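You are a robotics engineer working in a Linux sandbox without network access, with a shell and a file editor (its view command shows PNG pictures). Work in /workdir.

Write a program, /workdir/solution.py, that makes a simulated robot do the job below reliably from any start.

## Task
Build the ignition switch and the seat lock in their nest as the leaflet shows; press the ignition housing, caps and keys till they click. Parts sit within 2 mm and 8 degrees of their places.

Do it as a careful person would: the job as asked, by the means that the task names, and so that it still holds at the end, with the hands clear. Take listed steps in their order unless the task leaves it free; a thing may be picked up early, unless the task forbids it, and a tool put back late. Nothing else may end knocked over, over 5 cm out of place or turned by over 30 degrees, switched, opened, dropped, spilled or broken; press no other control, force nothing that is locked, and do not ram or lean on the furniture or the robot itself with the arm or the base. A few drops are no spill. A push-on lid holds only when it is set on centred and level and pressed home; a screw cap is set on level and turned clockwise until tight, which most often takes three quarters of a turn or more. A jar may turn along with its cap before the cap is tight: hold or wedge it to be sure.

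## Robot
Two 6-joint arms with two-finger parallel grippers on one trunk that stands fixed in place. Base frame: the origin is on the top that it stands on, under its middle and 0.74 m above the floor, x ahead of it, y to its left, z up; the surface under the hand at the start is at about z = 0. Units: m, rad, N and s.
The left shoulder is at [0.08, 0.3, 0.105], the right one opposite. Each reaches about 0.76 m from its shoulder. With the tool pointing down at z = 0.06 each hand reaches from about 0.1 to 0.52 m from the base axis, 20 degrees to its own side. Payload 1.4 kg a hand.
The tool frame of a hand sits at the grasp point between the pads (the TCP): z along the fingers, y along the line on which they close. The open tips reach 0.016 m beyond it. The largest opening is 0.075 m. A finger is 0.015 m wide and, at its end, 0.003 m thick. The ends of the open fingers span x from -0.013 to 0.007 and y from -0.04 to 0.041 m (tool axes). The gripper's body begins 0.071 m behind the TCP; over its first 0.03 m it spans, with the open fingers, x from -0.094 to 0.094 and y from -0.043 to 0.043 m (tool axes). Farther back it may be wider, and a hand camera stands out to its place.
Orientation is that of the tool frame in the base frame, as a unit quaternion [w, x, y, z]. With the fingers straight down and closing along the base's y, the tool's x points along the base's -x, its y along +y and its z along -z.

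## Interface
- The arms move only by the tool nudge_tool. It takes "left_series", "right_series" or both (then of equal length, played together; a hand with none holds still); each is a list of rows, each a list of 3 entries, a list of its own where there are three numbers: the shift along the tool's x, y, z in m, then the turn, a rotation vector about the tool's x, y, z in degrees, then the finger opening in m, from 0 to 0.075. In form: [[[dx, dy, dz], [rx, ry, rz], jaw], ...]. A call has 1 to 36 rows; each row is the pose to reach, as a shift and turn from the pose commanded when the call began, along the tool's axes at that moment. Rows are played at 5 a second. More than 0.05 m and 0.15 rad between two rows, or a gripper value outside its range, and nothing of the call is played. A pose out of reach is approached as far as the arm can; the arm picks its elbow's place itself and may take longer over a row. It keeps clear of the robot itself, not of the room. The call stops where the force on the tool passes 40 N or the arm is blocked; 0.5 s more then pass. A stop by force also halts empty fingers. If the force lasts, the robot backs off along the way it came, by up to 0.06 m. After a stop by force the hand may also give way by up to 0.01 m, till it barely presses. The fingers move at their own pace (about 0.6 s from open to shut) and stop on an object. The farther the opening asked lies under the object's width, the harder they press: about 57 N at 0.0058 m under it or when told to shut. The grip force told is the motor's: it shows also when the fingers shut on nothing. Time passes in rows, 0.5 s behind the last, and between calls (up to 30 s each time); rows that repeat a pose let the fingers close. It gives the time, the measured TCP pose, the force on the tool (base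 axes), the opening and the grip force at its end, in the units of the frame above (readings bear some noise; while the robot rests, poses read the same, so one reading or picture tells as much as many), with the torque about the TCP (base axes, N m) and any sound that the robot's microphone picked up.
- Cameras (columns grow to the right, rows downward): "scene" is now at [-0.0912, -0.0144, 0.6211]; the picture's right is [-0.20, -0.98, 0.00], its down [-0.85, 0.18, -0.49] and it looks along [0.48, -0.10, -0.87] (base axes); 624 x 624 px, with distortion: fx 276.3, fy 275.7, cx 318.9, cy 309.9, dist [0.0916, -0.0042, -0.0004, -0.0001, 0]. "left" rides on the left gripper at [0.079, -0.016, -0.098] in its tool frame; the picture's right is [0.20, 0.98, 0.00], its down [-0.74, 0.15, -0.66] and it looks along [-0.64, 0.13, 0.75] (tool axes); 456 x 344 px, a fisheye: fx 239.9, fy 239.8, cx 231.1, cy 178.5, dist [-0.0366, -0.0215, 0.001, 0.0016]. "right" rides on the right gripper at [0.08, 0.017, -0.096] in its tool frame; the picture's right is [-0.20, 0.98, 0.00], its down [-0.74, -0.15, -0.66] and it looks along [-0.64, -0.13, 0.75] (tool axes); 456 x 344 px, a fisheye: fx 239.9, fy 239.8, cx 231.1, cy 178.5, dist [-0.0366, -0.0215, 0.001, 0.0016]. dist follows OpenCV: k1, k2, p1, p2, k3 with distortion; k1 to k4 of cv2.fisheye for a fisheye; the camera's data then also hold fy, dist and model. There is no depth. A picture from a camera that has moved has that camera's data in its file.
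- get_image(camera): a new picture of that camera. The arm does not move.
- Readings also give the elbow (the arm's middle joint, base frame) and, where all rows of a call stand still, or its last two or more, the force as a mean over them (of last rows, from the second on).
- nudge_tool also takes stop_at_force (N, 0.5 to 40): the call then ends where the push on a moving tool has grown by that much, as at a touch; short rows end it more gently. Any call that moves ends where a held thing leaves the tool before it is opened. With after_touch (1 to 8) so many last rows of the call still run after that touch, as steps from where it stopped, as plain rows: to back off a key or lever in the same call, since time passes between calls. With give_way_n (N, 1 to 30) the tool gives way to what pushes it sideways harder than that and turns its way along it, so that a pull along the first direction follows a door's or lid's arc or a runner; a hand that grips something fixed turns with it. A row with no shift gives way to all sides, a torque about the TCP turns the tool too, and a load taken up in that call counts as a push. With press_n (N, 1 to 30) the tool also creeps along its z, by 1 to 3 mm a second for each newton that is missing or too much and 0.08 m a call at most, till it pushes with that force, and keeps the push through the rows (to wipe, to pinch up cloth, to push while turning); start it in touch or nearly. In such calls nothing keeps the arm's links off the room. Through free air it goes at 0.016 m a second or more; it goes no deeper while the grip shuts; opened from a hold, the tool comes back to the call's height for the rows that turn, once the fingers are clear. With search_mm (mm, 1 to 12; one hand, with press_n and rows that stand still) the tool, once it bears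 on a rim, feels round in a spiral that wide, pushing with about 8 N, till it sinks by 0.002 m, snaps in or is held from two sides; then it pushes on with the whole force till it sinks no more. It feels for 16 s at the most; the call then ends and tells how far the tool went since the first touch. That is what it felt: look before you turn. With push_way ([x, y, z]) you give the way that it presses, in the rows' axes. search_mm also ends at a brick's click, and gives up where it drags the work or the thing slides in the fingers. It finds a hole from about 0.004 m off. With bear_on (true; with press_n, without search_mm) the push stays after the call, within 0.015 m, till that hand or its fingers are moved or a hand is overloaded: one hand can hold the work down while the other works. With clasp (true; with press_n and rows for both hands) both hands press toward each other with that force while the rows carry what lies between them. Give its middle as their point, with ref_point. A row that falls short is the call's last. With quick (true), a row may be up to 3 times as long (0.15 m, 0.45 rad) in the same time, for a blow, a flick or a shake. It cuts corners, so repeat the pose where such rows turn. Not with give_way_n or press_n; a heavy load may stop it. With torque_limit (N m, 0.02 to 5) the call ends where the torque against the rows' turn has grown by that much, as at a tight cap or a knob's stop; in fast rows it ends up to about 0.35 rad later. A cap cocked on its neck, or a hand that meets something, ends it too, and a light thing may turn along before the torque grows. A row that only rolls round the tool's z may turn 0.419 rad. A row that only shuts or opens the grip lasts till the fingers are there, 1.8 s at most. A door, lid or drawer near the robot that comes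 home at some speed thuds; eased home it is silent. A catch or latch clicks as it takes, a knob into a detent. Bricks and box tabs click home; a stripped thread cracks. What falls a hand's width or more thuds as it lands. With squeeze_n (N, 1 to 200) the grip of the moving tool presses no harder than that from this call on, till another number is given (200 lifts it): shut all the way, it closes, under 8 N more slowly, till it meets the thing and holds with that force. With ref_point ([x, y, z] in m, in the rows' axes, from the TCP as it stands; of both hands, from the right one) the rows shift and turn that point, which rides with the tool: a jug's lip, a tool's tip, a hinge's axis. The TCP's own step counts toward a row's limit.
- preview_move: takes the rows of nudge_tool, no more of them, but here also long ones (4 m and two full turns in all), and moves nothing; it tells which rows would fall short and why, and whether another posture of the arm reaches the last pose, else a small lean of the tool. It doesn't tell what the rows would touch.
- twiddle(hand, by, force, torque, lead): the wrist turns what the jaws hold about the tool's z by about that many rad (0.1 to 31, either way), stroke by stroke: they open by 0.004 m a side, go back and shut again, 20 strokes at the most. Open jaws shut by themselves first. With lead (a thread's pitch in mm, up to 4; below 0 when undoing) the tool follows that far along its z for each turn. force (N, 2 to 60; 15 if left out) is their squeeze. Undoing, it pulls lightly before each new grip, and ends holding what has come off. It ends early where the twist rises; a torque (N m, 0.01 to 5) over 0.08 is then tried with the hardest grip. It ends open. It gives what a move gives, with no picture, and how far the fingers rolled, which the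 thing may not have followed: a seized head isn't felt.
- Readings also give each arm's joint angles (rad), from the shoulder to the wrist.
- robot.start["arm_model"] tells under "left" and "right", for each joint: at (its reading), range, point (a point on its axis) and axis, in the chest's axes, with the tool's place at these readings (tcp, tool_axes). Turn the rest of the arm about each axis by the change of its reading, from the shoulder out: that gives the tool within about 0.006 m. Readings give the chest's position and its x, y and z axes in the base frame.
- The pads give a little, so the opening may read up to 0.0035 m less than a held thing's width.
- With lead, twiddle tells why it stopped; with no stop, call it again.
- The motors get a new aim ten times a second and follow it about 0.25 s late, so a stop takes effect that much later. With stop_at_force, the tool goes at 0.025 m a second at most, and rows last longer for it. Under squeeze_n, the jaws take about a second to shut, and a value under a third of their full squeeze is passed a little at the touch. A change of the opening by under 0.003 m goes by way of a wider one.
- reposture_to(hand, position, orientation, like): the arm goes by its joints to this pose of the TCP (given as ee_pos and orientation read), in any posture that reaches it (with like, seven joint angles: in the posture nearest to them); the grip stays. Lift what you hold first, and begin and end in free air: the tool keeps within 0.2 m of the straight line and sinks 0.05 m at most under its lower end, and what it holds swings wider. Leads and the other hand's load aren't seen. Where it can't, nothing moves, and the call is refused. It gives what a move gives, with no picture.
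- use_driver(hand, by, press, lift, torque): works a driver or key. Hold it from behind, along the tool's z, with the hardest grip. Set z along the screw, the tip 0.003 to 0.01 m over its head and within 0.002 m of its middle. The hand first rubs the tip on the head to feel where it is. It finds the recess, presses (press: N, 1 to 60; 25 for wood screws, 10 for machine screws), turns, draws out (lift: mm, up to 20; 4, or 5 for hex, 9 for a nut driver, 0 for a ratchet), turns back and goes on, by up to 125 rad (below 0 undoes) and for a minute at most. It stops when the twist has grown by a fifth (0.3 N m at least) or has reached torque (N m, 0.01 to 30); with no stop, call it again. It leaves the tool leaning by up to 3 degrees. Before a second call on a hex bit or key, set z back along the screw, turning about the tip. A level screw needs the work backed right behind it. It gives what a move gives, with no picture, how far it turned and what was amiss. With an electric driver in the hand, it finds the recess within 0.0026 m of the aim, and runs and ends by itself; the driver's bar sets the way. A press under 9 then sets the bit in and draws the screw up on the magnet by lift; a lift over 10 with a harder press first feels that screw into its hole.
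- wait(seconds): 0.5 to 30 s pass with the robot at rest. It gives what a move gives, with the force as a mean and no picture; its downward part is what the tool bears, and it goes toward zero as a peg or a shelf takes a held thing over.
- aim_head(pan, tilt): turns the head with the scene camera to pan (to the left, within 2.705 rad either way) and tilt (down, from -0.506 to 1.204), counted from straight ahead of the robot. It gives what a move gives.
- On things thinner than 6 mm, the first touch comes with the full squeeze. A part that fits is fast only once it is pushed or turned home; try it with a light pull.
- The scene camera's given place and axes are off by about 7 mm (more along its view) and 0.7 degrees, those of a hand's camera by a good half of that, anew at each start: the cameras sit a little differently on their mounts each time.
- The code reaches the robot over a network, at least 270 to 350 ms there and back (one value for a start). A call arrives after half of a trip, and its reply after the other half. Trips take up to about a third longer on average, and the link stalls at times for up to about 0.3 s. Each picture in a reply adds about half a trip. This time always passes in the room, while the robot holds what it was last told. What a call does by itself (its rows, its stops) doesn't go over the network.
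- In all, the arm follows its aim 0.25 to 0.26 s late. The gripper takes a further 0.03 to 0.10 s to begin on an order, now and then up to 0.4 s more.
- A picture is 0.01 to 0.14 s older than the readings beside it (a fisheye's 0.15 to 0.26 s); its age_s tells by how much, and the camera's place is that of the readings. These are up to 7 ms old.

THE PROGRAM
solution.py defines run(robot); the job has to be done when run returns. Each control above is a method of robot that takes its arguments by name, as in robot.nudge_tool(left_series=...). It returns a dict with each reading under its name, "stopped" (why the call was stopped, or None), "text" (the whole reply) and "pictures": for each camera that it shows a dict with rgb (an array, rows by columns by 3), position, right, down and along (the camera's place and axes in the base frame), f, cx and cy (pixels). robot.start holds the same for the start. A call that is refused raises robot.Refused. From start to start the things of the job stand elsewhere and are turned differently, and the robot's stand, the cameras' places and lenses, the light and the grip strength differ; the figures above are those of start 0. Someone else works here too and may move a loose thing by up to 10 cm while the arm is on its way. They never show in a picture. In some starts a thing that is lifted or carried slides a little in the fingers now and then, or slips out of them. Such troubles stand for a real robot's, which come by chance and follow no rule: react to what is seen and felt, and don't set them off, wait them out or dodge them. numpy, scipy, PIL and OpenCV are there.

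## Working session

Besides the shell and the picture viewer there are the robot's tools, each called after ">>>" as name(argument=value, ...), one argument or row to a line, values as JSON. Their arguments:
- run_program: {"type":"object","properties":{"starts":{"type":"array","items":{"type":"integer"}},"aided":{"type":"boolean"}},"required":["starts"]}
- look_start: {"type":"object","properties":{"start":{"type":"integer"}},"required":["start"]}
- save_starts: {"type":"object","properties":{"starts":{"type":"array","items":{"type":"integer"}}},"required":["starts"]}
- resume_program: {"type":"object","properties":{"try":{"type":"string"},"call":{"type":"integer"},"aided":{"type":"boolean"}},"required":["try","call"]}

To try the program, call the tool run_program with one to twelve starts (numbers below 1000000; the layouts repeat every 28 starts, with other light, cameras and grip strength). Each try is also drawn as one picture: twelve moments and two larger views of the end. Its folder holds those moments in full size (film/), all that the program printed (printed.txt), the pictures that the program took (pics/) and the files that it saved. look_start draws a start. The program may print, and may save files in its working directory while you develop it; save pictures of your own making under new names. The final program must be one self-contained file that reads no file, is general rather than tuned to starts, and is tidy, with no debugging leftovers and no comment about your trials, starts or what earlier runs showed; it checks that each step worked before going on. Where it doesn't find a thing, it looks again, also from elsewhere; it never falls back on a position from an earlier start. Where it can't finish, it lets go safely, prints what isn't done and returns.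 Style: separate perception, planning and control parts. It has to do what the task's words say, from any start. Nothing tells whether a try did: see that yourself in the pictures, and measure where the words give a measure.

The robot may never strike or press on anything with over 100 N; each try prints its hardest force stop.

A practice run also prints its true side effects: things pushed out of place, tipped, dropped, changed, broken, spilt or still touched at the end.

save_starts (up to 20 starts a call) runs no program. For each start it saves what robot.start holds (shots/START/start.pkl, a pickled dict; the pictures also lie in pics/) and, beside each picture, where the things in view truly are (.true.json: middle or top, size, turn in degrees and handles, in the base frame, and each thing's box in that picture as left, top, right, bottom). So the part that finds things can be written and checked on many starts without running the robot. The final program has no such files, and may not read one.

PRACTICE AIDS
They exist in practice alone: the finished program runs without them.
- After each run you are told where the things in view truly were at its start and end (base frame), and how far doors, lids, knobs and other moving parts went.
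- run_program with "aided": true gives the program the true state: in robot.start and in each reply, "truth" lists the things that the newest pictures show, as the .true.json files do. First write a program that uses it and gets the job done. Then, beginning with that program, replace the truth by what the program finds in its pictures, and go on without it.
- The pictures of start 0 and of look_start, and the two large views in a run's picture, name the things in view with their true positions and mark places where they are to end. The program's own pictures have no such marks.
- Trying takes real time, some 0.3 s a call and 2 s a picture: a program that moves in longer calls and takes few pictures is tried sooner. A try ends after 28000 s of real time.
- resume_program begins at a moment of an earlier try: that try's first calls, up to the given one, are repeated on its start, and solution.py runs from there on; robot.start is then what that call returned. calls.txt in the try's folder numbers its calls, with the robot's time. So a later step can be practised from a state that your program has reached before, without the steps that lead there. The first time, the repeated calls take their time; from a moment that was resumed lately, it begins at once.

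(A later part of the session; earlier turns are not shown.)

```bash
cd /workdir; cat src/g_bench.py
```

```text
# ======================================================================== perception: the parts

STOCK = {"contact block": 1, "ignition housing": 1, "seat housing": 1, "barrel": 2,
         "black cap": 1, "silver cap": 1, "key": 2}
ROUND = 24
SYMMETRY = {"contact block": 1, "ignition housing": 2, "seat housing": 1, "barrel": 2,
            "black cap": ROUND, "silver cap": ROUND, "key": 2}


def spreads(*numbers):
    """Three shifts in millimetres and three turns in degrees."""
    return np.array(numbers) * np.repeat([MM, DEG], 3)


def lowest(shape, pose):
    return apply(pose, shape.corners)[:, 2].min()


def resting(shape, attitude, spot):
    """The pose in which the shape rests on the mat in this attitude, its middle over the spot."""
    pose = attitude @ shift(*-shape.middle)
    return shift(*spot, -lowest(shape, pose)) @ pose


def attitudes(kind, fallen):
    """The ways in which a part may rest: for each, the part at all its headings."""
    shape, count = SHAPES[kind], max(1, 12 // SYMMETRY[kind])
    upright = [turn(Z, k * 30 * DEG) for k in range(count if kind != "barrel" else 1)]
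    ways = [upright] if kind != "key" else []
    if fallen:
        rolls = [turn(X, 90 * DEG) @ turn(Z, k * 30 * DEG) for k in range(-1, count + 1)]
        heights = [resting(shape, roll, (0, 0))[2, 3] for roll in rolls]
        stable = [rolls[k] for k in range(1, count + 1) if heights[k] <= min(heights[k - 1], heights[k + 1]) + 1e-5]
        ways += [[turn(Z, k * 20 * DEG) @ roll for k in range(18)] for roll in stable[::1 + len(stable) // 4]]
        if shape.high[2] < 30 * MM:
            ways.append([pose @ turn(X, np.pi) for pose in upright])
    return ways


def along_ray(view, shape, pose, height=0.0):
    """The pose moved toward the camera or away, till the shape's lowest point is at this height."""
    ray = apply(pose, shape.middle) - view.eye
    return frame(origin=ray * (height - lowest(shape, pose)) / min(ray[2], -1e-3)) @ pose


def fit_part(view, kind, pose, pivot, spread, hiding, backdrop=(), starts=(None,), across=(40, 80)):
    """The best fit of a part that may be shifted along the pivot's axes, and turned about them, by the spread."""
    carry = adjoint(inverse(pose) @ pivot)
    covariance = carry * spread ** 2 @ carry.T
    if SYMMETRY[kind] == ROUND:
        covariance[5] = covariance[:, 5] = 0
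        covariance[5, 5] = 1e-8
    fits = [fit_pose(view, SHAPES[kind], pose, covariance, hiding, backdrop, start, across) for start in starts]
    return max(fits, key=lambda fit: fit.likeness)


def turned(kind, pose, degrees):
    """Where fits should start: a barrel shows its heading by little more than its slot."""
    return [pose @ turn(Z, angle * DEG) for angle in (degrees if kind == "barrel" else [0])]


def classify(view, spot, candidates, hiding):
    """For each kind, how well it matches what lies at a spot on the mat, and in which pose.

    The candidates are pairs of a kind and its attitudes.
    """
    pixel = np.linalg.norm(view.eye - (*spot, 0)) / view.focal[0]
    fits = []
    for kind, way in candidates:
        shape = SHAPES[kind]
        match = best_match(view, shape, [resting(shape, attitude, spot) for attitude in way], 25 * MM / pixel, hiding)
        pose = along_ray(view, shape, match.pose)
        rocking = 6 if abs(pose[2, 2]) < 0.5 else 0.5
        fits.append((kind, fit_part(view, kind, pose, frame(origin=apply(pose, shape.middle)),
                                    spreads(4, 4, 2, rocking, rocking, 17), hiding, across=(30, 60))))
    step = max(0.7, MM / pixel)
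    corners = np.vstack([apply(fit.pose, SHAPES[kind].corners) for kind, fit in fits])
    judge = Fitter(Patch(view, corners, 7 * step, step, hiding))
    matches = {}
    for kind, fit in fits:
        shape = SHAPES[kind]
        painted = best_match(view, shape, [fit.pose], 1.5, hiding, view.size_of(Body(shape, fit.pose)) / max(0.8, step))
        score = 0.4 * fit.likeness + 0.2 * painted.score + 0.4 * judge.gain(shape, fit.pose)
        score += 0.06 * (kind == "silver cap")      # it mirrors the room, which no model shows
        if fit.visible > 0.4 and score > matches.get(kind, Match(-1, None)).score:
            matches[kind] = Match(score, fit.pose)
    return matches


class Part:
    """A loose thing, on the mat or in a fixture, with its match for each kind."""

    def __init__(self, matches, fixture=None):
        self.matches, self.fixture = matches, fixture
        self.kind = max(matches, key=lambda kind: matches[kind].score)

    @property
    def pose(self):
        return self.matches[self.kind].pose

    @pose.setter
    def pose(self, pose):
        self.matches[self.kind] = self.matches[self.kind]._replace(pose=pose)

    @property
    def body(self):
        return Body(SHAPES[self.kind], self.pose)

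    @property
    def spot(self):
        return apply(self.pose, self.body.shape.middle)[:2]


# ======================================================================== perception: the bench

class Bench:
    """What stands where."""

    KEY_SLOTS = [shift(y=y * MM, z=5.7 * MM) for y in (-21, 21)]
    LEAST_SCORE = 0.42

    def __init__(self, calibration):
        self.calibration = calibration
        self.fixtures = {"nest": Body(SHAPES["nest"], np.eye(4))}
        self.landmarks = {"nest": calibration.add_landmark(np.eye(4), np.full(6, 1e-6))}
        self.edges = np.zeros((2, 2))
        self.cartons = []
        self.built, self.parts = [], []
        self.stock = dict(STOCK)
        self.dropped = set()                # kinds that may lie in any attitude
        self.spots, self.blanks = [], []    # odd spots yet to be examined, and those that were no part
        self.last_seen = np.zeros(2)        # where a part last went missing

    # ---- what is known

    def bodies(self, but=None):
        return list(self.fixtures.values()) + self.built + [part.body for part in self.parts if part is not but]

    def near(self, pose, but=None):
        return [body for body in self.bodies(but) if flat_distance(body.pose, pose) < 0.12]

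    def hulls(self, but=None):
        return hulls_of(self.bodies(but)) + self.cartons

    def assigned(self):
        """The parts that best make up what is still to be built in."""
        wanted = [kind for kind, count in self.stock.items() for _ in range(count)]
        scores = np.zeros((len(self.parts), len(wanted)))
        for row, part in zip(scores, self.parts):
            least = max(self.LEAST_SCORE, max(match.score for match in part.matches.values()) - 0.12)
            row[:] = [part.matches[kind].score if kind in part.matches else 0 for kind in wanted]
            row[row < least] = 0
        pairs = [(i, j) for i, j in zip(*linear_sum_assignment(-scores)) if scores[i, j]]
        for i, j in pairs:
            self.parts[i].kind = wanted[j]
        return [self.parts[i] for i, _ in pairs]

    def parts_of(self, kind):
        return [part for part in self.assigned() if part.kind == kind]

    def add_part(self, kind, pose, fixture):
        self.parts.append(Part({kind: Match(1, pose)}, fixture))

    def add_built(self, kind, pose):
        self.built.append(Body(SHAPES[kind], pose))
        self.stock[kind] -= 1

    def expect(self, kind, spot):
        """Notes that a part should have come to rest about here, in whatever attitude."""
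        self.dropped.add(kind)
        self.blanks.clear()
        self.spots.append(spot)
        self.last_seen = spot

    def forget(self, part):
        """Leaves it to the next look what there is in a part's place."""
        self.parts.remove(part)
        self.spots.append(part.spot)
        self.last_seen = part.spot

    def dismiss(self, spot):
        self.spots = [other for other in self.spots if other is not spot]
        self.blanks.append(spot)

    # ---- from the scene camera

    @staticmethod
    def find_fixture(overview, name, known):
        match = overview.fixture(name, known)
        if match.score < 0.5:
            return None
        pose = along_ray(overview.view, SHAPES[name], match.pose)
        pose = fit_pose(overview.view, SHAPES[name], pose, spreads(10, 10, 0.5, 0.1, 0.1, 6), across=(40, 80)).pose
        return shift(*pose[:2, 3]) @ turn(Z, heading(pose[:, 0]))

    @classmethod
    def find_nest(cls, view):
        overview = Overview(view, middle=(0.3, 0))
        leaflet = overview.crop(overview.mat_edges()).leaflet()
        return cls.find_fixture(overview, "nest", hulls_of([Body(SHAPES["leaflet"], leaflet.pose)]))

    def survey(self, view):
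        overview = Overview(view)
        edges = overview.mat_edges()
        self.edges = np.array([np.minimum(self.edges[0], edges[0]), np.maximum(self.edges[1], edges[1])])
        leaflet = overview.crop(self.edges).leaflet()
        if leaflet.score > 0.6:
            self.fixtures["leaflet"] = Body(SHAPES["leaflet"], leaflet.pose)
        self.cartons = overview.cartons()
        if "barrel stand" not in self.fixtures:
            pose = self.find_fixture(overview, "barrel stand", self.hulls())
            if pose is not None:
                self.fixtures["barrel stand"] = Body(SHAPES["barrel stand"], pose)
        if "key holder" not in self.fixtures:
            pose = self.find_fixture(overview, "full key holder", self.hulls())
            if pose is not None:
                self.fixtures["key holder"] = Body(SHAPES["key holder"], pose)
                self.landmarks["key holder"] = self.calibration.add_landmark(pose, spreads(8, 8, 0.3, 0.1, 0.1, 4))
                for slot in self.KEY_SLOTS:
                    self.add_part("key", pose @ slot, "key holder")
        self.spots = [spot for spot in self.spots if not overview.has_seen(spot)]
        self.note_spots(view, np.zeros(2), 1.0)

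    # ---- from the hand cameras: things on the mat

    def note_spots(self, view, middle, radius):
        known = self.hulls() + [grown(hull, 10 * MM) for name, body in self.fixtures.items() if name == "leaflet"
                                for hull in hulls_of([body])]
        for spot in Overview(view, level=10 * MM).crop(self.edges + [[0.035], [-0.035]]).odd_spots(known):
            apart = [np.linalg.norm(spot - other) for other in self.spots + self.blanks]
            if np.linalg.norm(spot - middle) < radius and min(apart, default=1) > 30 * MM:
                self.spots.append(spot)

    def in_clear_view(self, view, spot):
        room = Body(Shape([Cone(BLACK, 0, 30, 25)]), shift(*spot))
        return (np.linalg.norm(view.eye - room.pose[:3, 3]) < 0.3 and view.shows(room.pose[:3, 3], 50) and
                Patch(view, apply(room.pose, room.shape.corners), 0, 2, view.fingers + self.bodies()).valid.mean() > 0.85)

    def examine(self, view, spot):
        """Settles what lies at a spot; the part, if it is one."""
        candidates = [(kind, way) for kind, count in self.stock.items() if count
                      for way in attitudes(kind, kind in self.dropped)]
        matches = classify(view, spot, candidates, view.fingers + self.bodies()) if candidates else {}
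        if max((match.score for match in matches.values()), default=0) < self.LEAST_SCORE:
            self.dismiss(spot)
            return None
        part = Part(matches)
        self.spots = [other for other in self.spots if other is not spot and np.linalg.norm(other - part.spot) > 30 * MM]
        self.parts.append(part)
        return part

    def look_round(self, view, spot):
        """Examines the odd spots in clear view: all round if a part is missing, else near the spot."""
        missing = len(self.assigned()) < sum(self.stock.values())
        self.note_spots(view, spot, 0.16 if missing else 0.1)
        for other in list(self.spots):
            if any(other is left for left in self.spots) and self.in_clear_view(view, other):
                self.examine(view, other)

    def review(self, view, part):
        """Takes a second look at a part, which may have been moved, and round it; the part as it is now."""
        if part.fixture:
            again = part if self.pinpoint(view, part) else None
        else:
            self.forget(part)
            again = self.examine(view, self.spots[-1])
            if again and np.linalg.norm(again.spot - part.spot) < 10 * MM:
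                for kind in again.matches.keys() & part.matches.keys():
                    score = 0.6 * again.matches[kind].score + 0.4 * part.matches[kind].score
                    again.matches[kind] = again.matches[kind]._replace(score=score)
        self.look_round(view, part.spot)
        return again

    def pinpoint(self, view, part):
        """Refines a part's pose from close by; forgets the part if it is not there."""
        if part.fixture:
            self.sight_fixture(view, part.fixture)
        others, loose = self.near(part.pose, but=part), part.fixture is None
        rocking = 4 if abs(part.pose[2, 2]) < 0.9 else 0.5
        spread = spreads(2.5, 2.5, 1, rocking, rocking, 8) if loose else spreads(0.5, 0.4, 0.5, 1.5, 1.5, 3)
        pivot = frame(origin=apply(part.pose, part.body.shape.middle))
        starts = [part.pose]
        if loose:
            match = best_match(view, part.body.shape, turned(part.kind, part.pose, range(-75, 91, 15)), 8,
                               view.fingers + others, across=60)
            starts = turned(part.kind, along_ray(view, part.body.shape, match.pose, lowest(*part.body)), [0])
        fit = fit_part(view, part.kind, starts[0], pivot, spread, view.fingers + others * loose, others * (not loose))
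        if fit.likeness < 0.35:
            self.forget(part)
            return False
        part.pose = fit.pose
        return True

    # ---- from the hand cameras: the calibration

    def sight_fingers(self, view):
        """Learns how the camera sits on the hand, from the wide open fingers."""
        view = copy(view)
        view.pose, view.valid = self.calibration.mount(view.stance.hand), view.valid.copy()
        view.valid[215:] = 0
        shape = finger_shape(view.opening)
        start = best_match(view, shape, [np.eye(4)], 15, across=80).pose
        fit = fit_pose(view, shape, np.eye(4), spreads(4, 4, 4, 0.3, 0.3, 0.3), start=start, across=(60, 130, 260))
        if fit.likeness > 0.45:
            covariance = 4 * np.linalg.inv(fit.information + 1e3 * np.eye(6)) + np.diag(spreads(.3, .3, .3, .2, .2, .2) ** 2)
            self.calibration.add_sighting(view.stance, None, inverse(view.pose) @ fit.pose, covariance)

    def sight_fixture(self, view, name, hiding=()):
        """Sharpens the calibration, and with it the view's pose, by a fixture; whether it was made out."""
        (shape, pose), number = self.fixtures[name], self.landmarks[name]
        self.calibration.place(view)
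        doubt = self.calibration.doubt(view.stance, number)
        hiding = [*view.fingers, *hiding, *(body for body in self.near(pose) if body.shape is not shape)]
        start, across = None, (80, 160)
        if np.diag(doubt)[:3].max() > (1.5 * MM) ** 2:
            start = best_match(view, shape, [pose @ turn(Z, yaw * DEG) for yaw in (-4, 0, 4)], 45, hiding, across=50).pose
            across = (40, 80, 160)
        spread = 9 * doubt + np.diag(spreads(1, 1, 1, 0.6, 0.6, 0.6) ** 2)
        fit = fit_pose(view, shape, pose, spread, hiding, start=start, across=across)
        if fit.likeness < 0.55:
            return False
        covariance = 4 * np.linalg.inv(fit.information + 100 * np.eye(6)) + np.diag(spreads(.05, .05, .05, .03, .03, .03) ** 2)
        self.calibration.add_sighting(view.stance, number, inverse(view.pose) @ fit.pose, covariance)
        self.calibration.place(view)
        self.fixtures[name] = Body(shape, self.calibration.landmark(number))
        for part in self.parts:
            if part.fixture == name:
                part.pose = self.fixtures[name].pose @ inverse(pose) @ part.pose
        return True

    # ---- from the hand cameras: a part on its way

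    def in_hand(self, view, kind, held, spread):
        """The pose in the tool of a part that was held so, to within the spread, unless it has slid."""
        pose, pads = view.tool @ held, view.tool @ shift(z=12 * MM)
        backdrop = self.near(pose)
        steady = fit_part(view, kind, pose, pads, spread, view.fingers, backdrop, turned(kind, pose, (0, -12, 12)))
        tipped = [pads @ turn(Y, angle * DEG) @ inverse(pads) @ steady.pose for angle in (-7, 0, 7)]
        start = best_match(view, SHAPES[kind], tipped, 14, view.fingers, across=40).pose
        slid = fit_part(view, kind, pose, pads, spreads(4, 0.6, 4, 1, 7, 6), view.fingers, backdrop, [start])
        return inverse(view.tool) @ (slid if slid.likeness > steady.likeness + 0.04 else steady).pose

    def in_nest(self, view, kind, pose):
        """The fit of a part that was let go at this pose in the nest."""
        shape = SHAPES[kind]
        self.sight_fixture(view, "nest", [Body(shape, pose)])
        poses = [shift(z=-z * MM) @ start for z in (0, 3) for start in turned(kind, pose, range(-75, 91, 15))]
        pose = best_match(view, shape, poses, 2, view.fingers, across=70).pose if kind == "barrel" else pose
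        return fit_part(view, kind, pose, frame(origin=pose[:3, 3]), spreads(0.5, 0.5, 2, 1.5, 1.5, 6),
                        view.fingers, self.near(pose))
```

```bash
cd /workdir; cat src/h_planning.py
```

```text
# ======================================================================== planning: the job

# A part is free of what it goes into when it is depth above its home.
Step = namedtuple("Step", "name kind home depth clicks")
IGNITION, SEAT = 32 * MM, -42 * MM
STEPS = [
    Step("contact block", "contact block", shift(0, IGNITION, 6 * MM), 6 * MM, False),
    Step("ignition housing", "ignition housing", shift(0, IGNITION, 20 * MM), 11 * MM, True),
    Step("seat lock housing", "seat housing", shift(0, SEAT, 6 * MM), 6 * MM, False),
    Step("ignition barrel", "barrel", shift(0, IGNITION, 23 * MM), 26 * MM, False),
    Step("seat lock barrel", "barrel", shift(0, SEAT, 9 * MM), 26 * MM, False),
    Step("black cap", "black cap", shift(0, IGNITION, 43 * MM), 12 * MM, True),
    Step("silver cap", "silver cap", shift(0, SEAT, 30 * MM), 11 * MM, True),
    Step("ignition key", "key", shift(0, IGNITION, 30 * MM), 28 * MM, True),
    Step("seat lock key", "key", shift(0, SEAT, 16 * MM), 28 * MM, True),
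]

HOVER = 45 * MM     # the hand comes down on a part, and leaves it, from this height
SLACK = 12 * MM     # the fingers then stand so much wider than the part


def downward(point, azimuth, lean):
    """A tool pose that points down at the point, leaning so that it looks along the azimuth."""
    return frame(origin=point) @ turn(Z, azimuth) @ turn(Y, np.pi - lean)


# ======================================================================== planning: grips

# The pads close on a part over this width, in these directions (degrees), round a point (x, 0, z) of it.
Hold = namedtuple("Hold", "width azimuths x z")
ALL_ROUND = range(0, 360, 15)
HOLDS = {
    "contact block": [Hold(39, (90, 270), -4.5, 11.5), Hold(30, ALL_ROUND, 0, 11.5)],
    "ignition housing": [Hold(28, ALL_ROUND, 0, 13.5)],
    "seat housing": [Hold(22, ALL_ROUND, 0, 19)],
    "barrel": [Hold(15, ALL_ROUND, 0, 29)],
    "black cap": [Hold(28, ALL_ROUND, 0, 9)],
    "silver cap": [Hold(24, ALL_ROUND, 0, 9)],
    "key": [Hold(6, (0, 180), 0, 40), Hold(22, (90, 270), 0, 41)],
}

# Tool poses in the part's frame, each with a cost.
Grips = namedtuple("Grips", "width poses costs")


@cache
def finger_points(opening):
    """Points on the fingers' ends, and on their shanks."""
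    solids = finger_shape(opening).solids
    return (np.vstack([solid.skin(4 * MM) for solid in solids[2::3]]),
            np.vstack([solid.skin(10 * MM) for solid in solids[0::3] + solids[1::3]]))


@cache
def grips_for(kind, upright):
    """All ways to hold a part; a fallen one is also taken from the side, and with the very tips."""
    leans = range(-40, 41, 10) if upright else (*range(-60, 61, 10), -140, -130, -90, 90, 130, 140, 180)
    found = []
    for hold in HOLDS[kind]:
        width, poses, costs = hold.width * MM, [], []
        tips = finger_points(width + 1.5 * MM)[0]
        for azimuth, lean, overlap in product(hold.azimuths, leans, (4,) if upright else (4, 2, 0, -2)):
            pose = downward(np.array([hold.x, 0, hold.z]) * MM, azimuth * DEG, lean * DEG) @ shift(-MM, 0, (overlap - 16) * MM)
            if not SHAPES[kind].contains(apply(pose @ shift(z=1.5 * MM), tips)).any():
                poses.append(pose)
                costs.append(0.2 * (4 - overlap) + 0.5 * (hold is not HOLDS[kind][0]))
        found.append(Grips(width, np.array(poses), np.array(costs)))
    return found


# A part in a hand: its pose in the tool's frame, and the width between the pads.
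Load = namedtuple("Load", "arm kind held width")


# ======================================================================== planning: room to move

class Terrain(Grid):
    """The height of whatever stands at a place or near it."""

    MARGINS = (2, 6, 12, 24)    # in cells

    def __init__(self, hulls, edges):
        super().__init__(MM)
        height = np.ones(self.size, np.float32)
        self.fill(height, np.array(list(product((-1, edges[1, 0]), edges[:, 1]))), 0)
        for hull in sorted(hulls, key=lambda hull: hull[:, 2].max()):
            self.fill(height, hull, hull[:, 2].max())
        self.heights = {}
        for before, margin in zip((0, *self.MARGINS), self.MARGINS):
            self.heights[margin] = height = cv2.dilate(height, self.disc(2 * MM), iterations=(margin - before) // 2)

    def room(self, poses, points, margin, floor=0.0):
        """For each pose, by how much the points clear all that lies within the margin below them."""
        rooms = [np.zeros(0)]
        for first in range(0, len(poses), 200):
            some = poses[first:first + 200].astype(np.float32)
            world = some[:, :3, :3] @ points.T.astype(np.float32) + some[:, :3, 3:]
            rows, columns = (np.clip((world[:, k] - self.low[k]) / self.cell + 0.5, 0, self.size[k] - 1).astype(int)
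                             for k in range(2))
            rooms.append((world[:, 2] - np.maximum(self.heights[margin][rows, columns], floor)).min(1))
        return np.concatenate(rooms)


class Planner:
    """Weighs poses and ways for the tools among the things on the bench."""

    BODY = np.vstack([solid.skin(18 * MM) for solid in SHAPES["gripper"].solids])

    def __init__(self, bench, arms, shunned=(), but=None):
        self.bench, self.arms, self.shunned = bench, arms, shunned
        self.hulls = bench.hulls(but) + mounting(bench.calibration)
        self.terrains = {}

    def terrain(self, arm):
        """What an arm has to keep clear of while the other one rests."""
        if arm not in self.terrains:
            others = [hull for other in self.arms if other is not arm for hull in other.hulls(other.rest)]
            low = [hull for hull in others if hull[:, 2].min() < 0.22]
            self.terrains[arm] = Terrain(self.hulls + low, self.bench.edges)
        return self.terrains[arm]

    @staticmethod
    def strain(arm, poses, margin=0.05):
        """The joint angles for tool poses, and how awkward they are; endlessly so out of reach."""
        joints = arm.calibration.joints_for(poses, arm.stance)
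        leeway = np.minimum(joints - arm.chain.low, arm.chain.high - joints).min(-1)
        elbow, roll = joints[..., 2], joints[..., 5]
        strain = 0.15 * roll ** 2 + np.maximum(0.9 - elbow, 0) + 3 * np.maximum(0.2 - leeway, 0)
        return joints, np.where((leeway > margin) & (elbow > 0.42), strain, np.inf)

    def effort(self, arm, poses, width, lift=HOVER, travel=0.0):
        """The cost of coming down to each tool pose with the fingers round a width; endless where that cannot be."""
        joints, cost = self.strain(arm, poses)
        cost = np.where(np.isfinite(self.strain(arm, shift(z=lift) @ poses, 0.02)[1]), cost, np.inf)
        cost += 3 * (1 + poses[:, 2, 2]) ** 0.75 + 20 * poses[:, 2, 1] ** 2
        able = np.flatnonzero(np.isfinite(cost))
        cost[able] += travel * np.minimum(np.linalg.norm(joints[able] - arm.stance.joints, axis=1), 0.5)
        for pose in self.shunned:
            unlike = ((poses[able] - pose)[:, :3] / (0.5, 0.5, 0.5, 0.03)) ** 2
            cost[able] += 2 * np.exp(-unlike.sum((1, 2)))
        tips, shanks = finger_points(width + SLACK)
        tips = np.vstack([tips, finger_points(width)[0]])
        for points, margin, least, price in ((tips, 2, 0.5 * MM, np.inf), (shanks, 6, 3 * MM, np.inf),
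                                             (self.BODY, 12, 4 * MM, np.inf), (tips, 6, 0.5 * MM, 0.5),
                                             (self.BODY, 24, 10 * MM, 1)):
            able = np.flatnonzero(np.isfinite(cost))
            cost[able[self.terrain(arm).room(poses[able], points, margin) < least]] += price
        return cost

    def first_possible(self, arm, poses):
        """The first of the poses that the open hand can take, or None."""
        cost = self.effort(arm, np.array(poses), WIDE_OPEN - SLACK, lift=0)
        return next((pose for pose, price in zip(poses, cost) if np.isfinite(price)), None)

    def rest_pose(self, arm):
        """Drawn in, and turned as far outward as there is room."""
        side = 1 if arm.hand == "left" else -1
        poses = [shift(*arm.foot[:2]) @ turn(Z, side * angle * DEG) @ downward((radius, 0, 0.12), 0, 0)
                 for angle in range(50, -31, -10) for radius in (0.2, 0.22)]
        roomy = self.terrain(arm).room(np.array(poses), self.BODY, 24) > 0
        return self.first_possible(arm, [pose for pose, fine in zip(poses, roomy) if fine] + poses)

    def calibration_poses(self, arm):
        """Poses that show the nest with all of the arm's joints at various angles."""
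        outward = turn(Z, heading(-arm.foot))
        for azimuth, height, lean, tip in ((0, 110, 8, 0), (40, 85, 0, 5), (-40, 85, 0, -5), (0, 70, -5, 0), (0, 90, 20, 0)):
            pose = self.first_possible(arm, [
                outward @ downward(np.array([ahead, 0, height]) * MM, azimuth * DEG, lean * DEG) @ turn(X, tip * DEG)
                for ahead in range(20, -130, -10)])
            if pose is not None:
                yield pose

    def viewpoint(self, spot):
        """The arm and the pose from which a hand camera best shows a spot, or None."""
        poses = np.array([downward((*spot, 0), azimuth * DEG, lean * DEG) @ shift(x=aside, z=-back)
                          for azimuth in ALL_ROUND for lean in range(-10, 41, 10)
                          for aside, back in ((0.03, 0.075), (0.04, 0.1), (0.09, 0.11))])
        best = None
        for arm in self.arms:
            eyes = (poses @ arm.calibration.mount(arm.hand))[:, :3, 3]
            cost = self.effort(arm, poses, WIDE_OPEN - SLACK, lift=0, travel=0.5)
            cost[self.terrain(arm).room(poses, finger_points(WIDE_OPEN)[0], 24, 35 * MM) < 10 * MM] = np.inf
            sights = np.tile(np.eye(4), (len(poses), 1, 1))
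            sights[:, :3, 2], sights[:, :2, 3] = eyes - (*spot, 0), spot
            cost += 2 * (self.terrain(arm).room(sights, np.outer(np.linspace(0.1, 0.7, 20), Z), 12) < 0)
            cost += 15 * np.linalg.norm(sights[:, :3, 2], axis=1)
            if cost.min() < (best[0] if best else np.inf):
                best = cost.min(), arm, poses[cost.argmin()]
        return best and best[1:]

    def raised(self, arm, pose, height):
        """Joint angles for the pose raised to at least this height, leaning outward if it has to."""
        point = np.append(pose[:2, 3], max(height, pose[2, 3]))
        axis = unit(np.cross(point - arm.foot, Z))
        poses = np.array([frame(rotation(axis * lean * DEG) @ pose[:3, :3], point) for lean in range(0, 40, 4)])
        joints, strain = self.strain(arm, poses, 0.01)
        return [angles for angles, price in zip(joints, strain) if np.isfinite(price)][:1]

    def risk(self, arm, waypoints, low):
        """How close the hand comes to things between the waypoints; low are the points of its fingers and its load."""
        room = partial(self.terrain(arm).room, arm.poses_at(arm.rows(waypoints, 0.5)))
        return sum(price * ((room(low, margin, 35 * MM) < over) | (room(self.BODY, margin) < over)).sum()
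                   for margin, over, price in ((2, 3 * MM, 100), (12, 8 * MM, 10), (24, 15 * MM, 1)))

    def path(self, arm, goal, opening, load=None):
        """Rows of joint angles to a tool pose: up, across with room to spare, and down.  None if all ways are barred."""
        start, here, end = arm.pose, arm.stance.joints, arm.joints_for(goal)
        if flat_distance(start, goal) < 15 * MM and np.linalg.norm(end - here) < 0.3:
            return arm.rows([here, end])
        low = np.vstack([*finger_points(round(opening, 3)), *([apply(load.held, SHAPES[load.kind].corners)] if load else [])])
        sidesteps = [shift(*rotation(Z * angle * DEG) @ X * 0.07) @ pose for pose in (start, goal) for angle in range(0, 360, 45)]
        least, best = 300, None
        for via, height in [*product([None], (0.07, 0.09, 0.11, 0.13, 0.16)), *product(sidesteps, (0.11, 0.15))]:
            if least < (1 if via is None else 30):
                break
            across = (self.raised(arm, start, height) or [here]) + ([] if via is None else self.raised(arm, via, height))
            across += self.raised(arm, goal, height) or [end]
            risk = self.risk(arm, across, low)
            if risk < least:
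                least, best = risk, arm.rows([here, *across, end])
        return best


# ======================================================================== planning: a part's way home

# Where a part may be let go: in the nest, or on the mat for a new grip.
Place = namedtuple("Place", "pose depth in_nest cost")
Move = namedtuple("Move", "cost arm grips index place")


class Route:
    """Chooses the arm, the grip and the place for a part; by way of the mat if no grip does for both ends."""

    REGRIP = 4      # the cost of letting a part go and taking it anew

    def __init__(self, planner, step):
        self.planner, self.step = planner, step

    def homes(self):
        """A barrel drops the last bit by itself, and can be turned in its bore with a second grip."""
        _, kind, home, depth, _ = self.step
        if kind != "barrel":
            return [Place(home @ turn(Z, angle), depth, True, 0) for angle in np.arange(SYMMETRY[kind]) * 2 * np.pi / SYMMETRY[kind]]
        return [Place(shift(z=short * MM) @ home @ turn(Z, angle * DEG), depth - short * MM, True,
                      0.1 * short + self.REGRIP * (angle % 180 > 0)) for short in (3, 7, 11, 15) for angle in ALL_ROUND]

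    def stopovers(self, pose):
        """Free places on the mat, for the part as it lies or, if it can stand, turned toward upright."""
        shape, tilt = SHAPES[self.step.kind], tilt_of(pose)
        axis = unit(np.cross(pose[:3, 2], Z)) if abs(pose[2, 2]) < 0.9 else pose[:3, 1]
        turns = [0]
        if self.step.kind in ("barrel", "key"):
            turns = turns if tilt > 45 * DEG else []
        elif tilt > 45 * DEG:
            turns = [0, 70 * DEG, 80 * DEG, 90 * DEG]
        spots = [np.array(spot) for spot in product(np.arange(-0.2, 0.16, 0.05), np.arange(-0.35, 0.36, 0.05))]
        ground = Terrain(self.planner.hulls, self.planner.bench.edges)
        ring = Cone(None, 0, 1, 35).corners
        spots = [spot for spot, room in zip(spots, ground.room(np.array([shift(*spot) for spot in spots]), ring, 24)) if room >= 0]
        chance = np.random.default_rng(0)
        return [Place(resting(shape, turn(Z, chance.uniform(0, 2 * np.pi)) @ turn(axis, angle) @ frame(pose[:3, :3]), spot),
                      0, False, self.REGRIP + 0.3 * abs(wrap(angle, np.pi / 2)) / (10 * DEG))
                for spot in spots for angle in turns for _ in range(4 // len(turns))]

    def takes(self, pose, travel=0.0):
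        """The cost of each grip on a part at this pose, for each arm."""
        for arm, grips in product(self.planner.arms, grips_for(self.step.kind, tilt_of(pose) < 25 * DEG)):
            tools, costs = pose @ grips.poses, np.full(len(grips.poses), np.inf)
            fair = (tools[:, 2, 2] < -0.6) & (np.abs(tools[:, 2, 1]) < 0.2)
            costs[fair] = grips.costs[fair] + self.planner.effort(arm, tools[fair], grips.width, travel=travel)
            yield arm, grips._replace(costs=costs)

    def cheapest(self, takes, places, best=Move(np.inf, *[None] * 4)):
        for place in sorted(places, key=lambda place: place.cost):
            for arm, grips in takes:
                hopeful = np.flatnonzero(grips.costs + place.cost < best.cost)
                if not len(hopeful):
                    continue
                tools = place.pose @ grips.poses[hopeful]
                lift = place.depth + 14 * MM
                costs = grips.costs[hopeful] + place.cost + self.planner.effort(arm, tools, grips.width, lift)
                if costs.min() < best.cost and not place.in_nest:
                    costs += self.onward(place.pose)
                if costs.min() < best.cost:
                    best = Move(costs.min(), arm, grips, hopeful[costs.argmin()], place)
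        return best

    def onward(self, pose):
        """What it costs to bring a part home from where it settles when it is let go at this pose."""
        shape, tilt = SHAPES[self.step.kind], tilt_of(pose)
        if self.step.kind not in ("barrel", "key"):
            settling = turn(unit(np.cross(pose[:3, 2], Z)), wrap(tilt, np.pi / 2))
            pose = resting(shape, settling @ frame(pose[:3, :3]), apply(pose, shape.middle)[:2])
        takes = list(self.takes(pose))
        least = min(grips.costs.min() for _, grips in takes)
        return self.cheapest(takes, self.homes(), Move(least + 3 * self.REGRIP + 4 * tilt, *[None] * 4)).cost

    def best(self, takes, pose):
        move = self.cheapest(takes, self.homes())
        if move.cost > 2 * self.REGRIP and any(np.isfinite(grips.costs).any() for _, grips in takes):
            move = self.cheapest(takes, self.stopovers(pose), move)
        return move

    def pick(self, part):
        return self.best(list(self.takes(part.pose, travel=1.0)), part.pose)

    def put(self, load):
        grips = Grips(load.width, inverse(load.held)[None], np.zeros(1))
        return self.best([(load.arm, grips)], load.arm.pose @ load.held).place
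```

```bash
cd /workdir; cat src/i_control.py src/j_job.py
```

```text
# ======================================================================== control: the robot

class Trouble(Exception):
    """A step did not go as it should."""


class Arm:
    """Moves one tool to poses in the world, making up for the friction in its joints."""

    BAND = np.array([4.5, 11, 11, 8, 7, 7.5]) * 1e-3    # how far a joint trails its aim
    PLAY = 0.003                                        # the turn that takes up a joint's play
    ROW = np.array([35 * MM, 0.12])                     # the longest step between two rows

    def __init__(self, rig, chain):
        self.rig, self.calibration, self.chain, self.hand = rig, rig.calibration, chain, chain.hand
        self.stance = Stance(self.hand, chain.read(rig.reply), np.zeros(6))
        self.rest = self.stance.joints
        self.commanded = read_pose(rig.reply, self.hand)
        self.trim = np.zeros(6)
        self.jaw = min(self.opening, WIDE_OPEN)

    @property
    def pose(self):
        return self.calibration.tool(self.stance)

    @property
    def foot(self):
        return apply(self.calibration.footing(self.hand), self.chain.points[0]) * (1, 1, 0)

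    @property
    def opening(self):
        return max(0.0, self.rig.reply[f"{self.hand}_opening"])

    @property
    def resting(self):
        return np.abs(self.stance.joints - self.rest).max() < 0.05

    def poses_at(self, rows):
        return self.calibration.footing(self.hand) @ self.chain.pose(rows + self.calibration.joint_errors(self.stance))

    def hulls(self, joints, margin=0):
        return [apply(self.calibration.stand, hull) for hull in self.chain.hulls(joints, margin)]

    def joints_for(self, pose):
        joints = self.calibration.joints_for(pose, self.stance)
        if not np.isfinite(joints).all():
            raise Trouble(f"the {self.hand} arm cannot reach its aim")
        return joints

    def rows(self, waypoints, pace=1.0):
        """Joint angles that lead straight from each waypoint to the next, and linger there."""
        rows = []
        for start, goal in zip(waypoints, waypoints[1:]):
            poses = self.chain.pose(np.linspace(start, goal, 7))
            steps = np.array([untwist(inverse(a) @ b) for a, b in zip(poses, poses[1:])])
            length = (6 * np.linalg.norm(steps.reshape(-1, 2, 3), axis=2) / self.ROW).max() / pace
            if length > 0.01:
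                rows += list(np.linspace(start, goal, int(length) + 2)[1:]) + [goal]
        return rows or waypoints[-1:]

    def note(self, reply):
        joints = self.chain.read(reply)
        sides = np.clip(self.stance.sides + (joints - self.stance.joints) / self.PLAY, -1, 1)
        self.stance = Stance(self.hand, joints, sides)

    def play(self, aims, jaw=None, **options):
        """Sends the tool through poses of the base frame.  Only a call that presses may be stopped."""
        self.jaw = self.jaw if jaw is None else min(jaw, WIDE_OPEN)
        aims = [pose for a, b in zip([self.commanded] + aims, aims) for pose in between(a, b, 45 * MM, 0.14)]
        for first in range(0, len(aims), 36):
            batch = aims[first:first + 36]
            steps = [untwist(inverse(self.commanded) @ aim) for aim in batch]
            rows = [[list(step[:3]), list(step[3:] / DEG), self.jaw] for step in steps]
            reply = self.rig.call("nudge_tool", **{f"{self.hand}_series": rows}, **options)
            self.commanded = batch[-1]
            short = any("out of reach" in name for name in reply)
            if reply["stopped"] or short:
                self.commanded, self.trim = read_pose(reply, self.hand), np.zeros(6)
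                if "press_n" not in options:
                    raise Trouble(reply["stopped"] or f"the {self.hand} arm fell short")
        return reply

    def follow(self, path, jaw=None):
        """Goes through rows of joint angles, each joint's aim running ahead by its friction."""
        aim = self.chain.solve(self.commanded)
        aim = np.where(np.isfinite(aim), aim, self.stance.joints) - self.trim
        last, sides, aims = self.stance.joints.copy(), self.stance.sides.copy(), []
        for joints in path:
            moving = np.abs(joints - last) > 0.0015
            aim = np.where(moving, joints + np.sign(joints - last) * self.BAND, aim)
            sides = np.where(moving, np.clip(sides + (joints - last) / self.PLAY, -1, 1), sides)
            last = np.where(moving, joints, last)
            aims.append(self.chain.pose(np.clip(aim + self.trim, self.chain.low, self.chain.high)))
        self.play(aims, jaw)
        self.stance = self.stance._replace(sides=sides)

    def line(self, pose, step):
        """Goes straight to a pose, by this much a row."""
        path = [self.joints_for(stop) for stop in between(self.pose, pose, step, self.ROW[1])]
        self.follow(path + path[-1:])

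    def rise(self, height):
        """Goes straight up by the height, or as far as the arm reaches."""
        for share in (1, 0.8, 0.6, 0.4, 0.2):
            goal = shift(z=height * share) @ self.pose
            joints = self.calibration.joints_for(goal, self.stance)
            if ((joints > self.chain.low) & (joints < self.chain.high)).all() and joints[2] > 0.3:
                return self.line(goal, 12 * MM)

    def miss(self, pose, point):
        """How far the tool is from a pose, judged at one of its points; height and turn count less."""
        offset = apply(self.pose, point) - apply(pose, point)
        askew = np.linalg.norm(rotvec(self.pose[:3, :3].T @ pose[:3, :3]))
        return max(np.linalg.norm(offset * (1, 1, 0.5)), askew / 25)

    def settle(self, pose, point, tolerance, tries):
        """Comes down to a pose from just above it, until it misses by less than the tolerance."""
        for _ in range(tries):
            goal = self.joints_for(pose)
            back = self.joints_for(shift(z=8 * MM) @ pose) - goal
            back[[0, 4, 5]] = 0
            back = np.where(back < 0, -1, 1) * np.maximum(np.abs(back), 0.008)
            self.follow(self.rows([self.stance.joints, goal + back]) + [goal + back / 2, goal, goal])
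            self.trim += 0.5 * np.clip(goal - self.stance.joints, -0.02, 0.02)
            if self.miss(pose, point) < tolerance:
                break

    def press(self, force, rows, **options):
        """Presses straight down; whether something clicked."""
        down = self.commanded[:3, :3].T @ self.calibration.footing(self.hand)[:3, :3].T @ -Z
        reply = self.play([self.commanded] * rows, press_n=force, push_way=list(down), **options)
        return "snap" in (reply.get("heard") or "")

    def relax(self):
        """Takes the aim back to where the tool is, so that it no longer presses."""
        reply = self.rig.reply
        self.rig.call("reposture_to", hand=self.hand, position=list(reply[f"{self.hand}_ee_pos"]),
                      orientation=list(reply[f"{self.hand}_orientation"]), like=list(reply[f"{self.hand}_joint angles"]))
        self.commanded, self.trim = read_pose(reply, self.hand), np.zeros(6)

    def set_jaw(self, opening):
        self.play([self.commanded] * 2, opening)


class Rig:
    """The robot: its latest readings, its arms and its cameras."""

    def __init__(self, robot):
        self.robot, self.reply = robot, robot.start
        chains = {hand: Chain(robot.start, hand) for hand in HANDS}
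        mounts = {hand: inverse(read_pose(robot.start, hand)) @ View(robot.start["pictures"][hand]).pose for hand in HANDS}
        self.calibration = Calibration(chains, mounts, np.eye(4))
        self.arms = [Arm(self, chains[hand]) for hand in HANDS]

    def call(self, name, **arguments):
        try:
            self.reply = getattr(self.robot, name)(**arguments)
        except self.robot.Refused as refusal:
            raise Trouble(f"{name} was refused: {refusal}") from refusal
        for arm in self.arms:
            arm.note(self.reply)
        return self.reply

    def picture(self, camera):
        return self.robot.get_image(camera=camera)["pictures"][camera]

    def hulls(self, but=None):
        """What of the robot may show in a picture."""
        arms = [hull for arm in self.arms if arm is not but for hull in arm.hulls(arm.stance.joints, 15)]
        return mounting(self.calibration, 12) + arms

    def scene_view(self, picture):
        view = View(picture)
        view.pose, view.robot = self.calibration.stand @ view.pose, self.hulls()
        return view

    def hand_view(self, arm):
        view = View(self.picture(arm.hand))
        view.stance, view.opening = arm.stance, arm.opening
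        self.calibration.place(view)
        view.robot = self.hulls(but=arm) + hulls_of(view.fingers)
        return view


# ======================================================================== control: the job

class Builder:
    """Finds the parts and builds them in, one step after the other."""

    ATTEMPTS = 8
    HEAD_AIMS = [(0, 1.05), (0.4, 1.0), (-0.4, 1.0), (0, 0.8)]

    def __init__(self, robot):
        self.rig = Rig(robot)
        self.bench = None
        self.load = None
        self.shunned = []       # tool poses that have been of no use in this step

    def planner(self, but=None):
        return Planner(self.bench, self.rig.arms, self.shunned, but)

    # ---- moving about

    def travel(self, arm, pose, opening=None):
        path = self.planner().path(arm, pose, arm.opening if opening is None else opening, self.load)
        if path is None:
            self.shunned.append(pose)
            raise Trouble(f"the {arm.hand} arm has no clear way")
        arm.follow(path, opening)

    def move(self, arm, pose, opening=None):
        """Only one arm is out at a time."""
        for other in self.rig.arms:
            if other is not arm and not other.resting:
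                self.park(other)
        self.travel(arm, pose, opening)

    def park(self, arm):
        pose = self.planner().rest_pose(arm)
        if pose is None:
            raise Trouble(f"the {arm.hand} arm has no place to rest")
        self.travel(arm, pose)
        arm.rest = arm.stance.joints

    def park_both(self):
        for arm in self.rig.arms:
            if not arm.resting:
                self.park(arm)

    # ---- finding things

    def scene_pictures(self):
        yield self.rig.robot.start["pictures"]["scene"]
        for pan, tilt in self.HEAD_AIMS:
            self.rig.call("aim_head", pan=pan, tilt=tilt)
            yield self.rig.picture("scene")

    def prepare(self):
        """Finds the nest, surveys the bench, and calibrates both arms on the nest."""
        for picture in self.scene_pictures():
            nest = Bench.find_nest(self.rig.scene_view(picture))
            if nest is not None:
                break
        else:
            raise Trouble("the nest is not to be seen")
        self.rig.calibration.stand = inverse(nest)
        self.bench = Bench(self.rig.calibration)
        self.bench.survey(self.rig.scene_view(picture))
        for arm in self.rig.arms:
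            self.park(arm)
        self.bench.survey(self.rig.scene_view(self.rig.picture("scene")))
        for arm in self.rig.arms:
            self.calibrate(arm)

    def calibrate(self, arm):
        sightings = 0
        for _ in range(2):
            for pose in self.planner().calibration_poses(arm):
                self.move(arm, pose, WIDE_OPEN)
                view = self.rig.hand_view(arm)
                self.bench.sight_fingers(view)
                sightings += self.bench.sight_fixture(view, "nest")
            if sightings >= 4:
                return
        raise Trouble(f"the {arm.hand} camera does not make out the nest")

    def look_at(self, spot):
        """Shows a spot to a hand camera, each time from elsewhere."""
        found = self.planner().viewpoint(spot)
        if found is None:
            self.bench.dismiss(spot)
            return
        arm, pose = found
        self.move(arm, pose, WIDE_OPEN)
        self.shunned.append(pose)
        view = self.rig.hand_view(arm)
        if any(spot is other for other in self.bench.spots):
            self.bench.examine(view, spot)
        self.bench.look_round(view, spot)

    def search(self, kind, hint):
        """Looks ever more widely, pausing after each look."""
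        yield
        self.look_at(hint)
        yield
        for fallen in (False, True):
            self.park_both()
            self.bench.blanks.clear()
            if fallen:
                self.bench.dropped.add(kind)
            self.bench.survey(self.rig.scene_view(self.rig.picture("scene")))
            yield
        spots = np.array(list(product(*(np.arange(low + 0.08, high, 0.15) for low, high in self.bench.edges.T))))
        self.bench.blanks.clear()
        for spot in sorted(spots, key=lambda spot: np.linalg.norm(spot - hint)):
            self.look_at(spot)
            yield

    def find(self, kind):
        """The known parts of a kind, once all odd spots are examined."""
        for _ in self.search(kind, self.bench.last_seen):
            while self.bench.spots:
                hands = [arm.pose[:2, 3] for arm in self.rig.arms if not arm.resting] or [np.zeros(2)]
                self.look_at(min(self.bench.spots, key=lambda spot: np.linalg.norm(spot - hands[0])))
            parts = self.bench.parts_of(kind)
            if parts:
                return parts
        raise Lost(f"no {kind} is to be seen")

    # ---- handling a part

    def approach(self, step):
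        """Brings a hand over a part that it has just seen there; the part and the move."""
        seen = None
        for _ in range(6):
            parts = self.find(step.kind)
            parts = [part for part in parts if part.fixture == "nest"] or parts
            move, part = min(((Route(self.planner(but=part), step).pick(part), part) for part in parts),
                             key=lambda pair: pair[0].cost)
            if move.arm is None:
                self.bench.forget(part)
                raise Trouble(f"no grip on the {step.kind} can be reached")
            hover = shift(z=HOVER) @ part.pose @ move.grips.poses[move.index]
            if part is seen and move.arm.miss(hover, np.zeros(3)) < 12 * MM:
                return part, move
            self.move(move.arm, hover, move.grips.width + SLACK + 6 * MM)
            seen = self.bench.review(self.rig.hand_view(move.arm), part)
        raise Trouble(f"the {step.kind} keeps changing its place")

    def pick(self, step):
        part, (_, arm, grips, index, _) = self.approach(step)
        grip, tips = grips.poses[index], np.array([0, 0, 16 * MM])
        arm.set_jaw(grips.width + SLACK)
        top = apply(part.pose, part.body.shape.corners)[:, 2].max()
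        above = shift(z=max(top - apply(part.pose @ grip, tips)[2], 0) + 7 * MM)
        for _ in range(3):
            arm.settle(above @ part.pose @ grip, tips, 1.2 * MM, 2)
            if not self.bench.pinpoint(self.rig.hand_view(arm), part):
                raise Trouble(f"the {step.kind} is no longer there")
            if arm.miss(above @ part.pose @ grip, tips) < 2.5 * MM:
                break
        aim = part.pose @ grip
        self.shunned.append(aim)
        arm.line(aim, 8 * MM)
        if arm.pose[2, 3] > aim[2, 3] + 4 * MM:
            raise Trouble(f"the fingers met something on their way to the {step.kind}")
        held = inverse(arm.pose) @ part.pose
        held = shift(y=-apply(held, apply(grip, tips))[1]) @ held
        arm.set_jaw(0)
        if abs(arm.opening + MM - grips.width) > 3.2 * MM:
            arm.set_jaw(max(arm.opening, grips.width) + SLACK)
            raise Trouble(f"the grip on the {step.kind} has the wrong width")
        self.shunned.pop()
        self.bench.parts.remove(part)
        self.load = Load(arm, step.kind, held, grips.width)
        arm.rise(HOVER - 5 * MM)
        self.watch_load(spreads(2.5, 0.6, 2, 0.7, 2, 6))

    def has_load(self):
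        """Whether the part is still in the hand; if it has fallen, that is noted."""
        if self.load and self.load.arm.opening < min(self.load.width * 0.5, self.load.width - 3 * MM):
            self.bench.expect(self.load.kind, self.load.arm.pose[:2, 3])
            self.load = None
        return self.load is not None

    def watch_load(self, spread, over_nest=False):
        """Sees how the part sits in the hand."""
        if not self.has_load():
            raise Trouble("the part has slipped out")
        arm, kind, held, _ = self.load
        view = self.rig.hand_view(arm)
        if over_nest:
            self.bench.sight_fixture(view, "nest", [Body(SHAPES[kind], view.tool @ held)])
        self.load = self.load._replace(held=self.bench.in_hand(view, kind, held, spread))

    def tool_at(self, place, height):
        """The tool's pose that has the part at this height over a place."""
        return shift(z=height) @ place.pose @ inverse(self.load.held)

    def gap(self, place):
        return (self.load.arm.pose @ self.load.held)[2, 3] - place.pose[2, 3]

    def align(self, step):
        """Brings the part to just above a place, until a look shows that it is there."""
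        arm, place = self.load.arm, None
        for _ in range(6):
            if place is None or arm.miss(self.tool_at(place, place.depth + 8 * MM), self.load.held[:3, 3]) > 6 * MM:
                place = Route(self.planner(), step).put(self.load)
                if place is None:
                    raise Trouble(f"the {step.kind} cannot be put down as it is held")
                self.move(arm, self.tool_at(place, place.depth + 14 * MM))
            else:
                arm.settle(self.tool_at(place, place.depth + 2.5 * MM), self.load.held[:3, 3], 0.6 * MM, 3)
            self.watch_load(spreads(0.7, 0.3, 0.7, 0.5, 1, 2), place.in_nest)
            if arm.miss(self.tool_at(place, place.depth + 2.5 * MM), self.load.held[:3, 3]) < 1.2 * MM:
                break
        return place

    def lower(self, place):
        """Lowers the part as far as it goes freely; whether it got there."""
        for height in sorted({max(place.depth - 7.5 * MM, -MM), -MM}, reverse=True):
            self.load.arm.line(self.tool_at(place, height), 5 * MM)
            if self.gap(place) > height + 3.5 * MM:
                return False
        return True

    def insert(self, step, place):
        """Puts the part in, feeling for the way where it has to; whether it went home."""
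        arm = self.load.arm
        if not step.clicks and self.lower(place):
            return True
        clicked = arm.press(12, 2, search_mm=4)
        if step.clicks and not clicked and self.has_load() and self.gap(place) < place.depth - 2.5 * MM:
            clicked = arm.press(18, 8)
        arm.relax()
        return self.has_load() and (clicked if step.clicks else self.gap(place) < 3 * MM)

    def release(self):
        """Lets the part go and leaves it; where it was let go."""
        (arm, _, held, width), self.load = self.load, None
        pose = arm.pose @ held
        arm.set_jaw(width + SLACK)
        arm.rise(HOVER)
        return pose

    def put(self, step):
        """Takes the part home, or to a stopover; whether it is home."""
        arm, place = self.load.arm, self.align(step)
        if not place.in_nest:
            self.lower(place)
            self.bench.expect(step.kind, apply(self.release(), SHAPES[step.kind].middle)[:2])
            return False
        if not self.insert(step, place):
            raise Trouble(f"the {step.name} does not go home")
        self.release()
        expected = place.pose if step.kind == "barrel" else step.home
        fit = self.bench.in_nest(self.rig.hand_view(arm), step.kind, expected)
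        return self.judge(step, fit)

    def judge(self, step, fit):
        return True

    def back_off(self):
        self.has_load()
        for arm in self.rig.arms:
            if arm.pose[2, 3] < 0.1:
                arm.rise(HOVER)

    def build(self, step):
        self.shunned.clear()
        for _ in range(self.ATTEMPTS):
            try:
                if not self.has_load():
                    self.pick(step)
                if self.put(step):
                    self.bench.add_built(step.kind, step.home)
                    return
            except Lost:
                raise
            except Trouble as trouble:
                print(f"{step.name}: {trouble}; trying again")
                self.back_off()
        raise Trouble(f"the {step.name} could not be built in")


class Lost(Trouble):
    """A part is nowhere to be seen."""


def run(robot):
    builder, steps = Builder(robot), list(STEPS)
    try:
        builder.prepare()
        while steps:
            builder.build(steps[0])
            steps.pop(0)
    except Trouble as trouble:
        print(f"Stopped: {trouble}.  Not done: {', '.join(step.name for step in steps)}.")
    builder.park_both()
```

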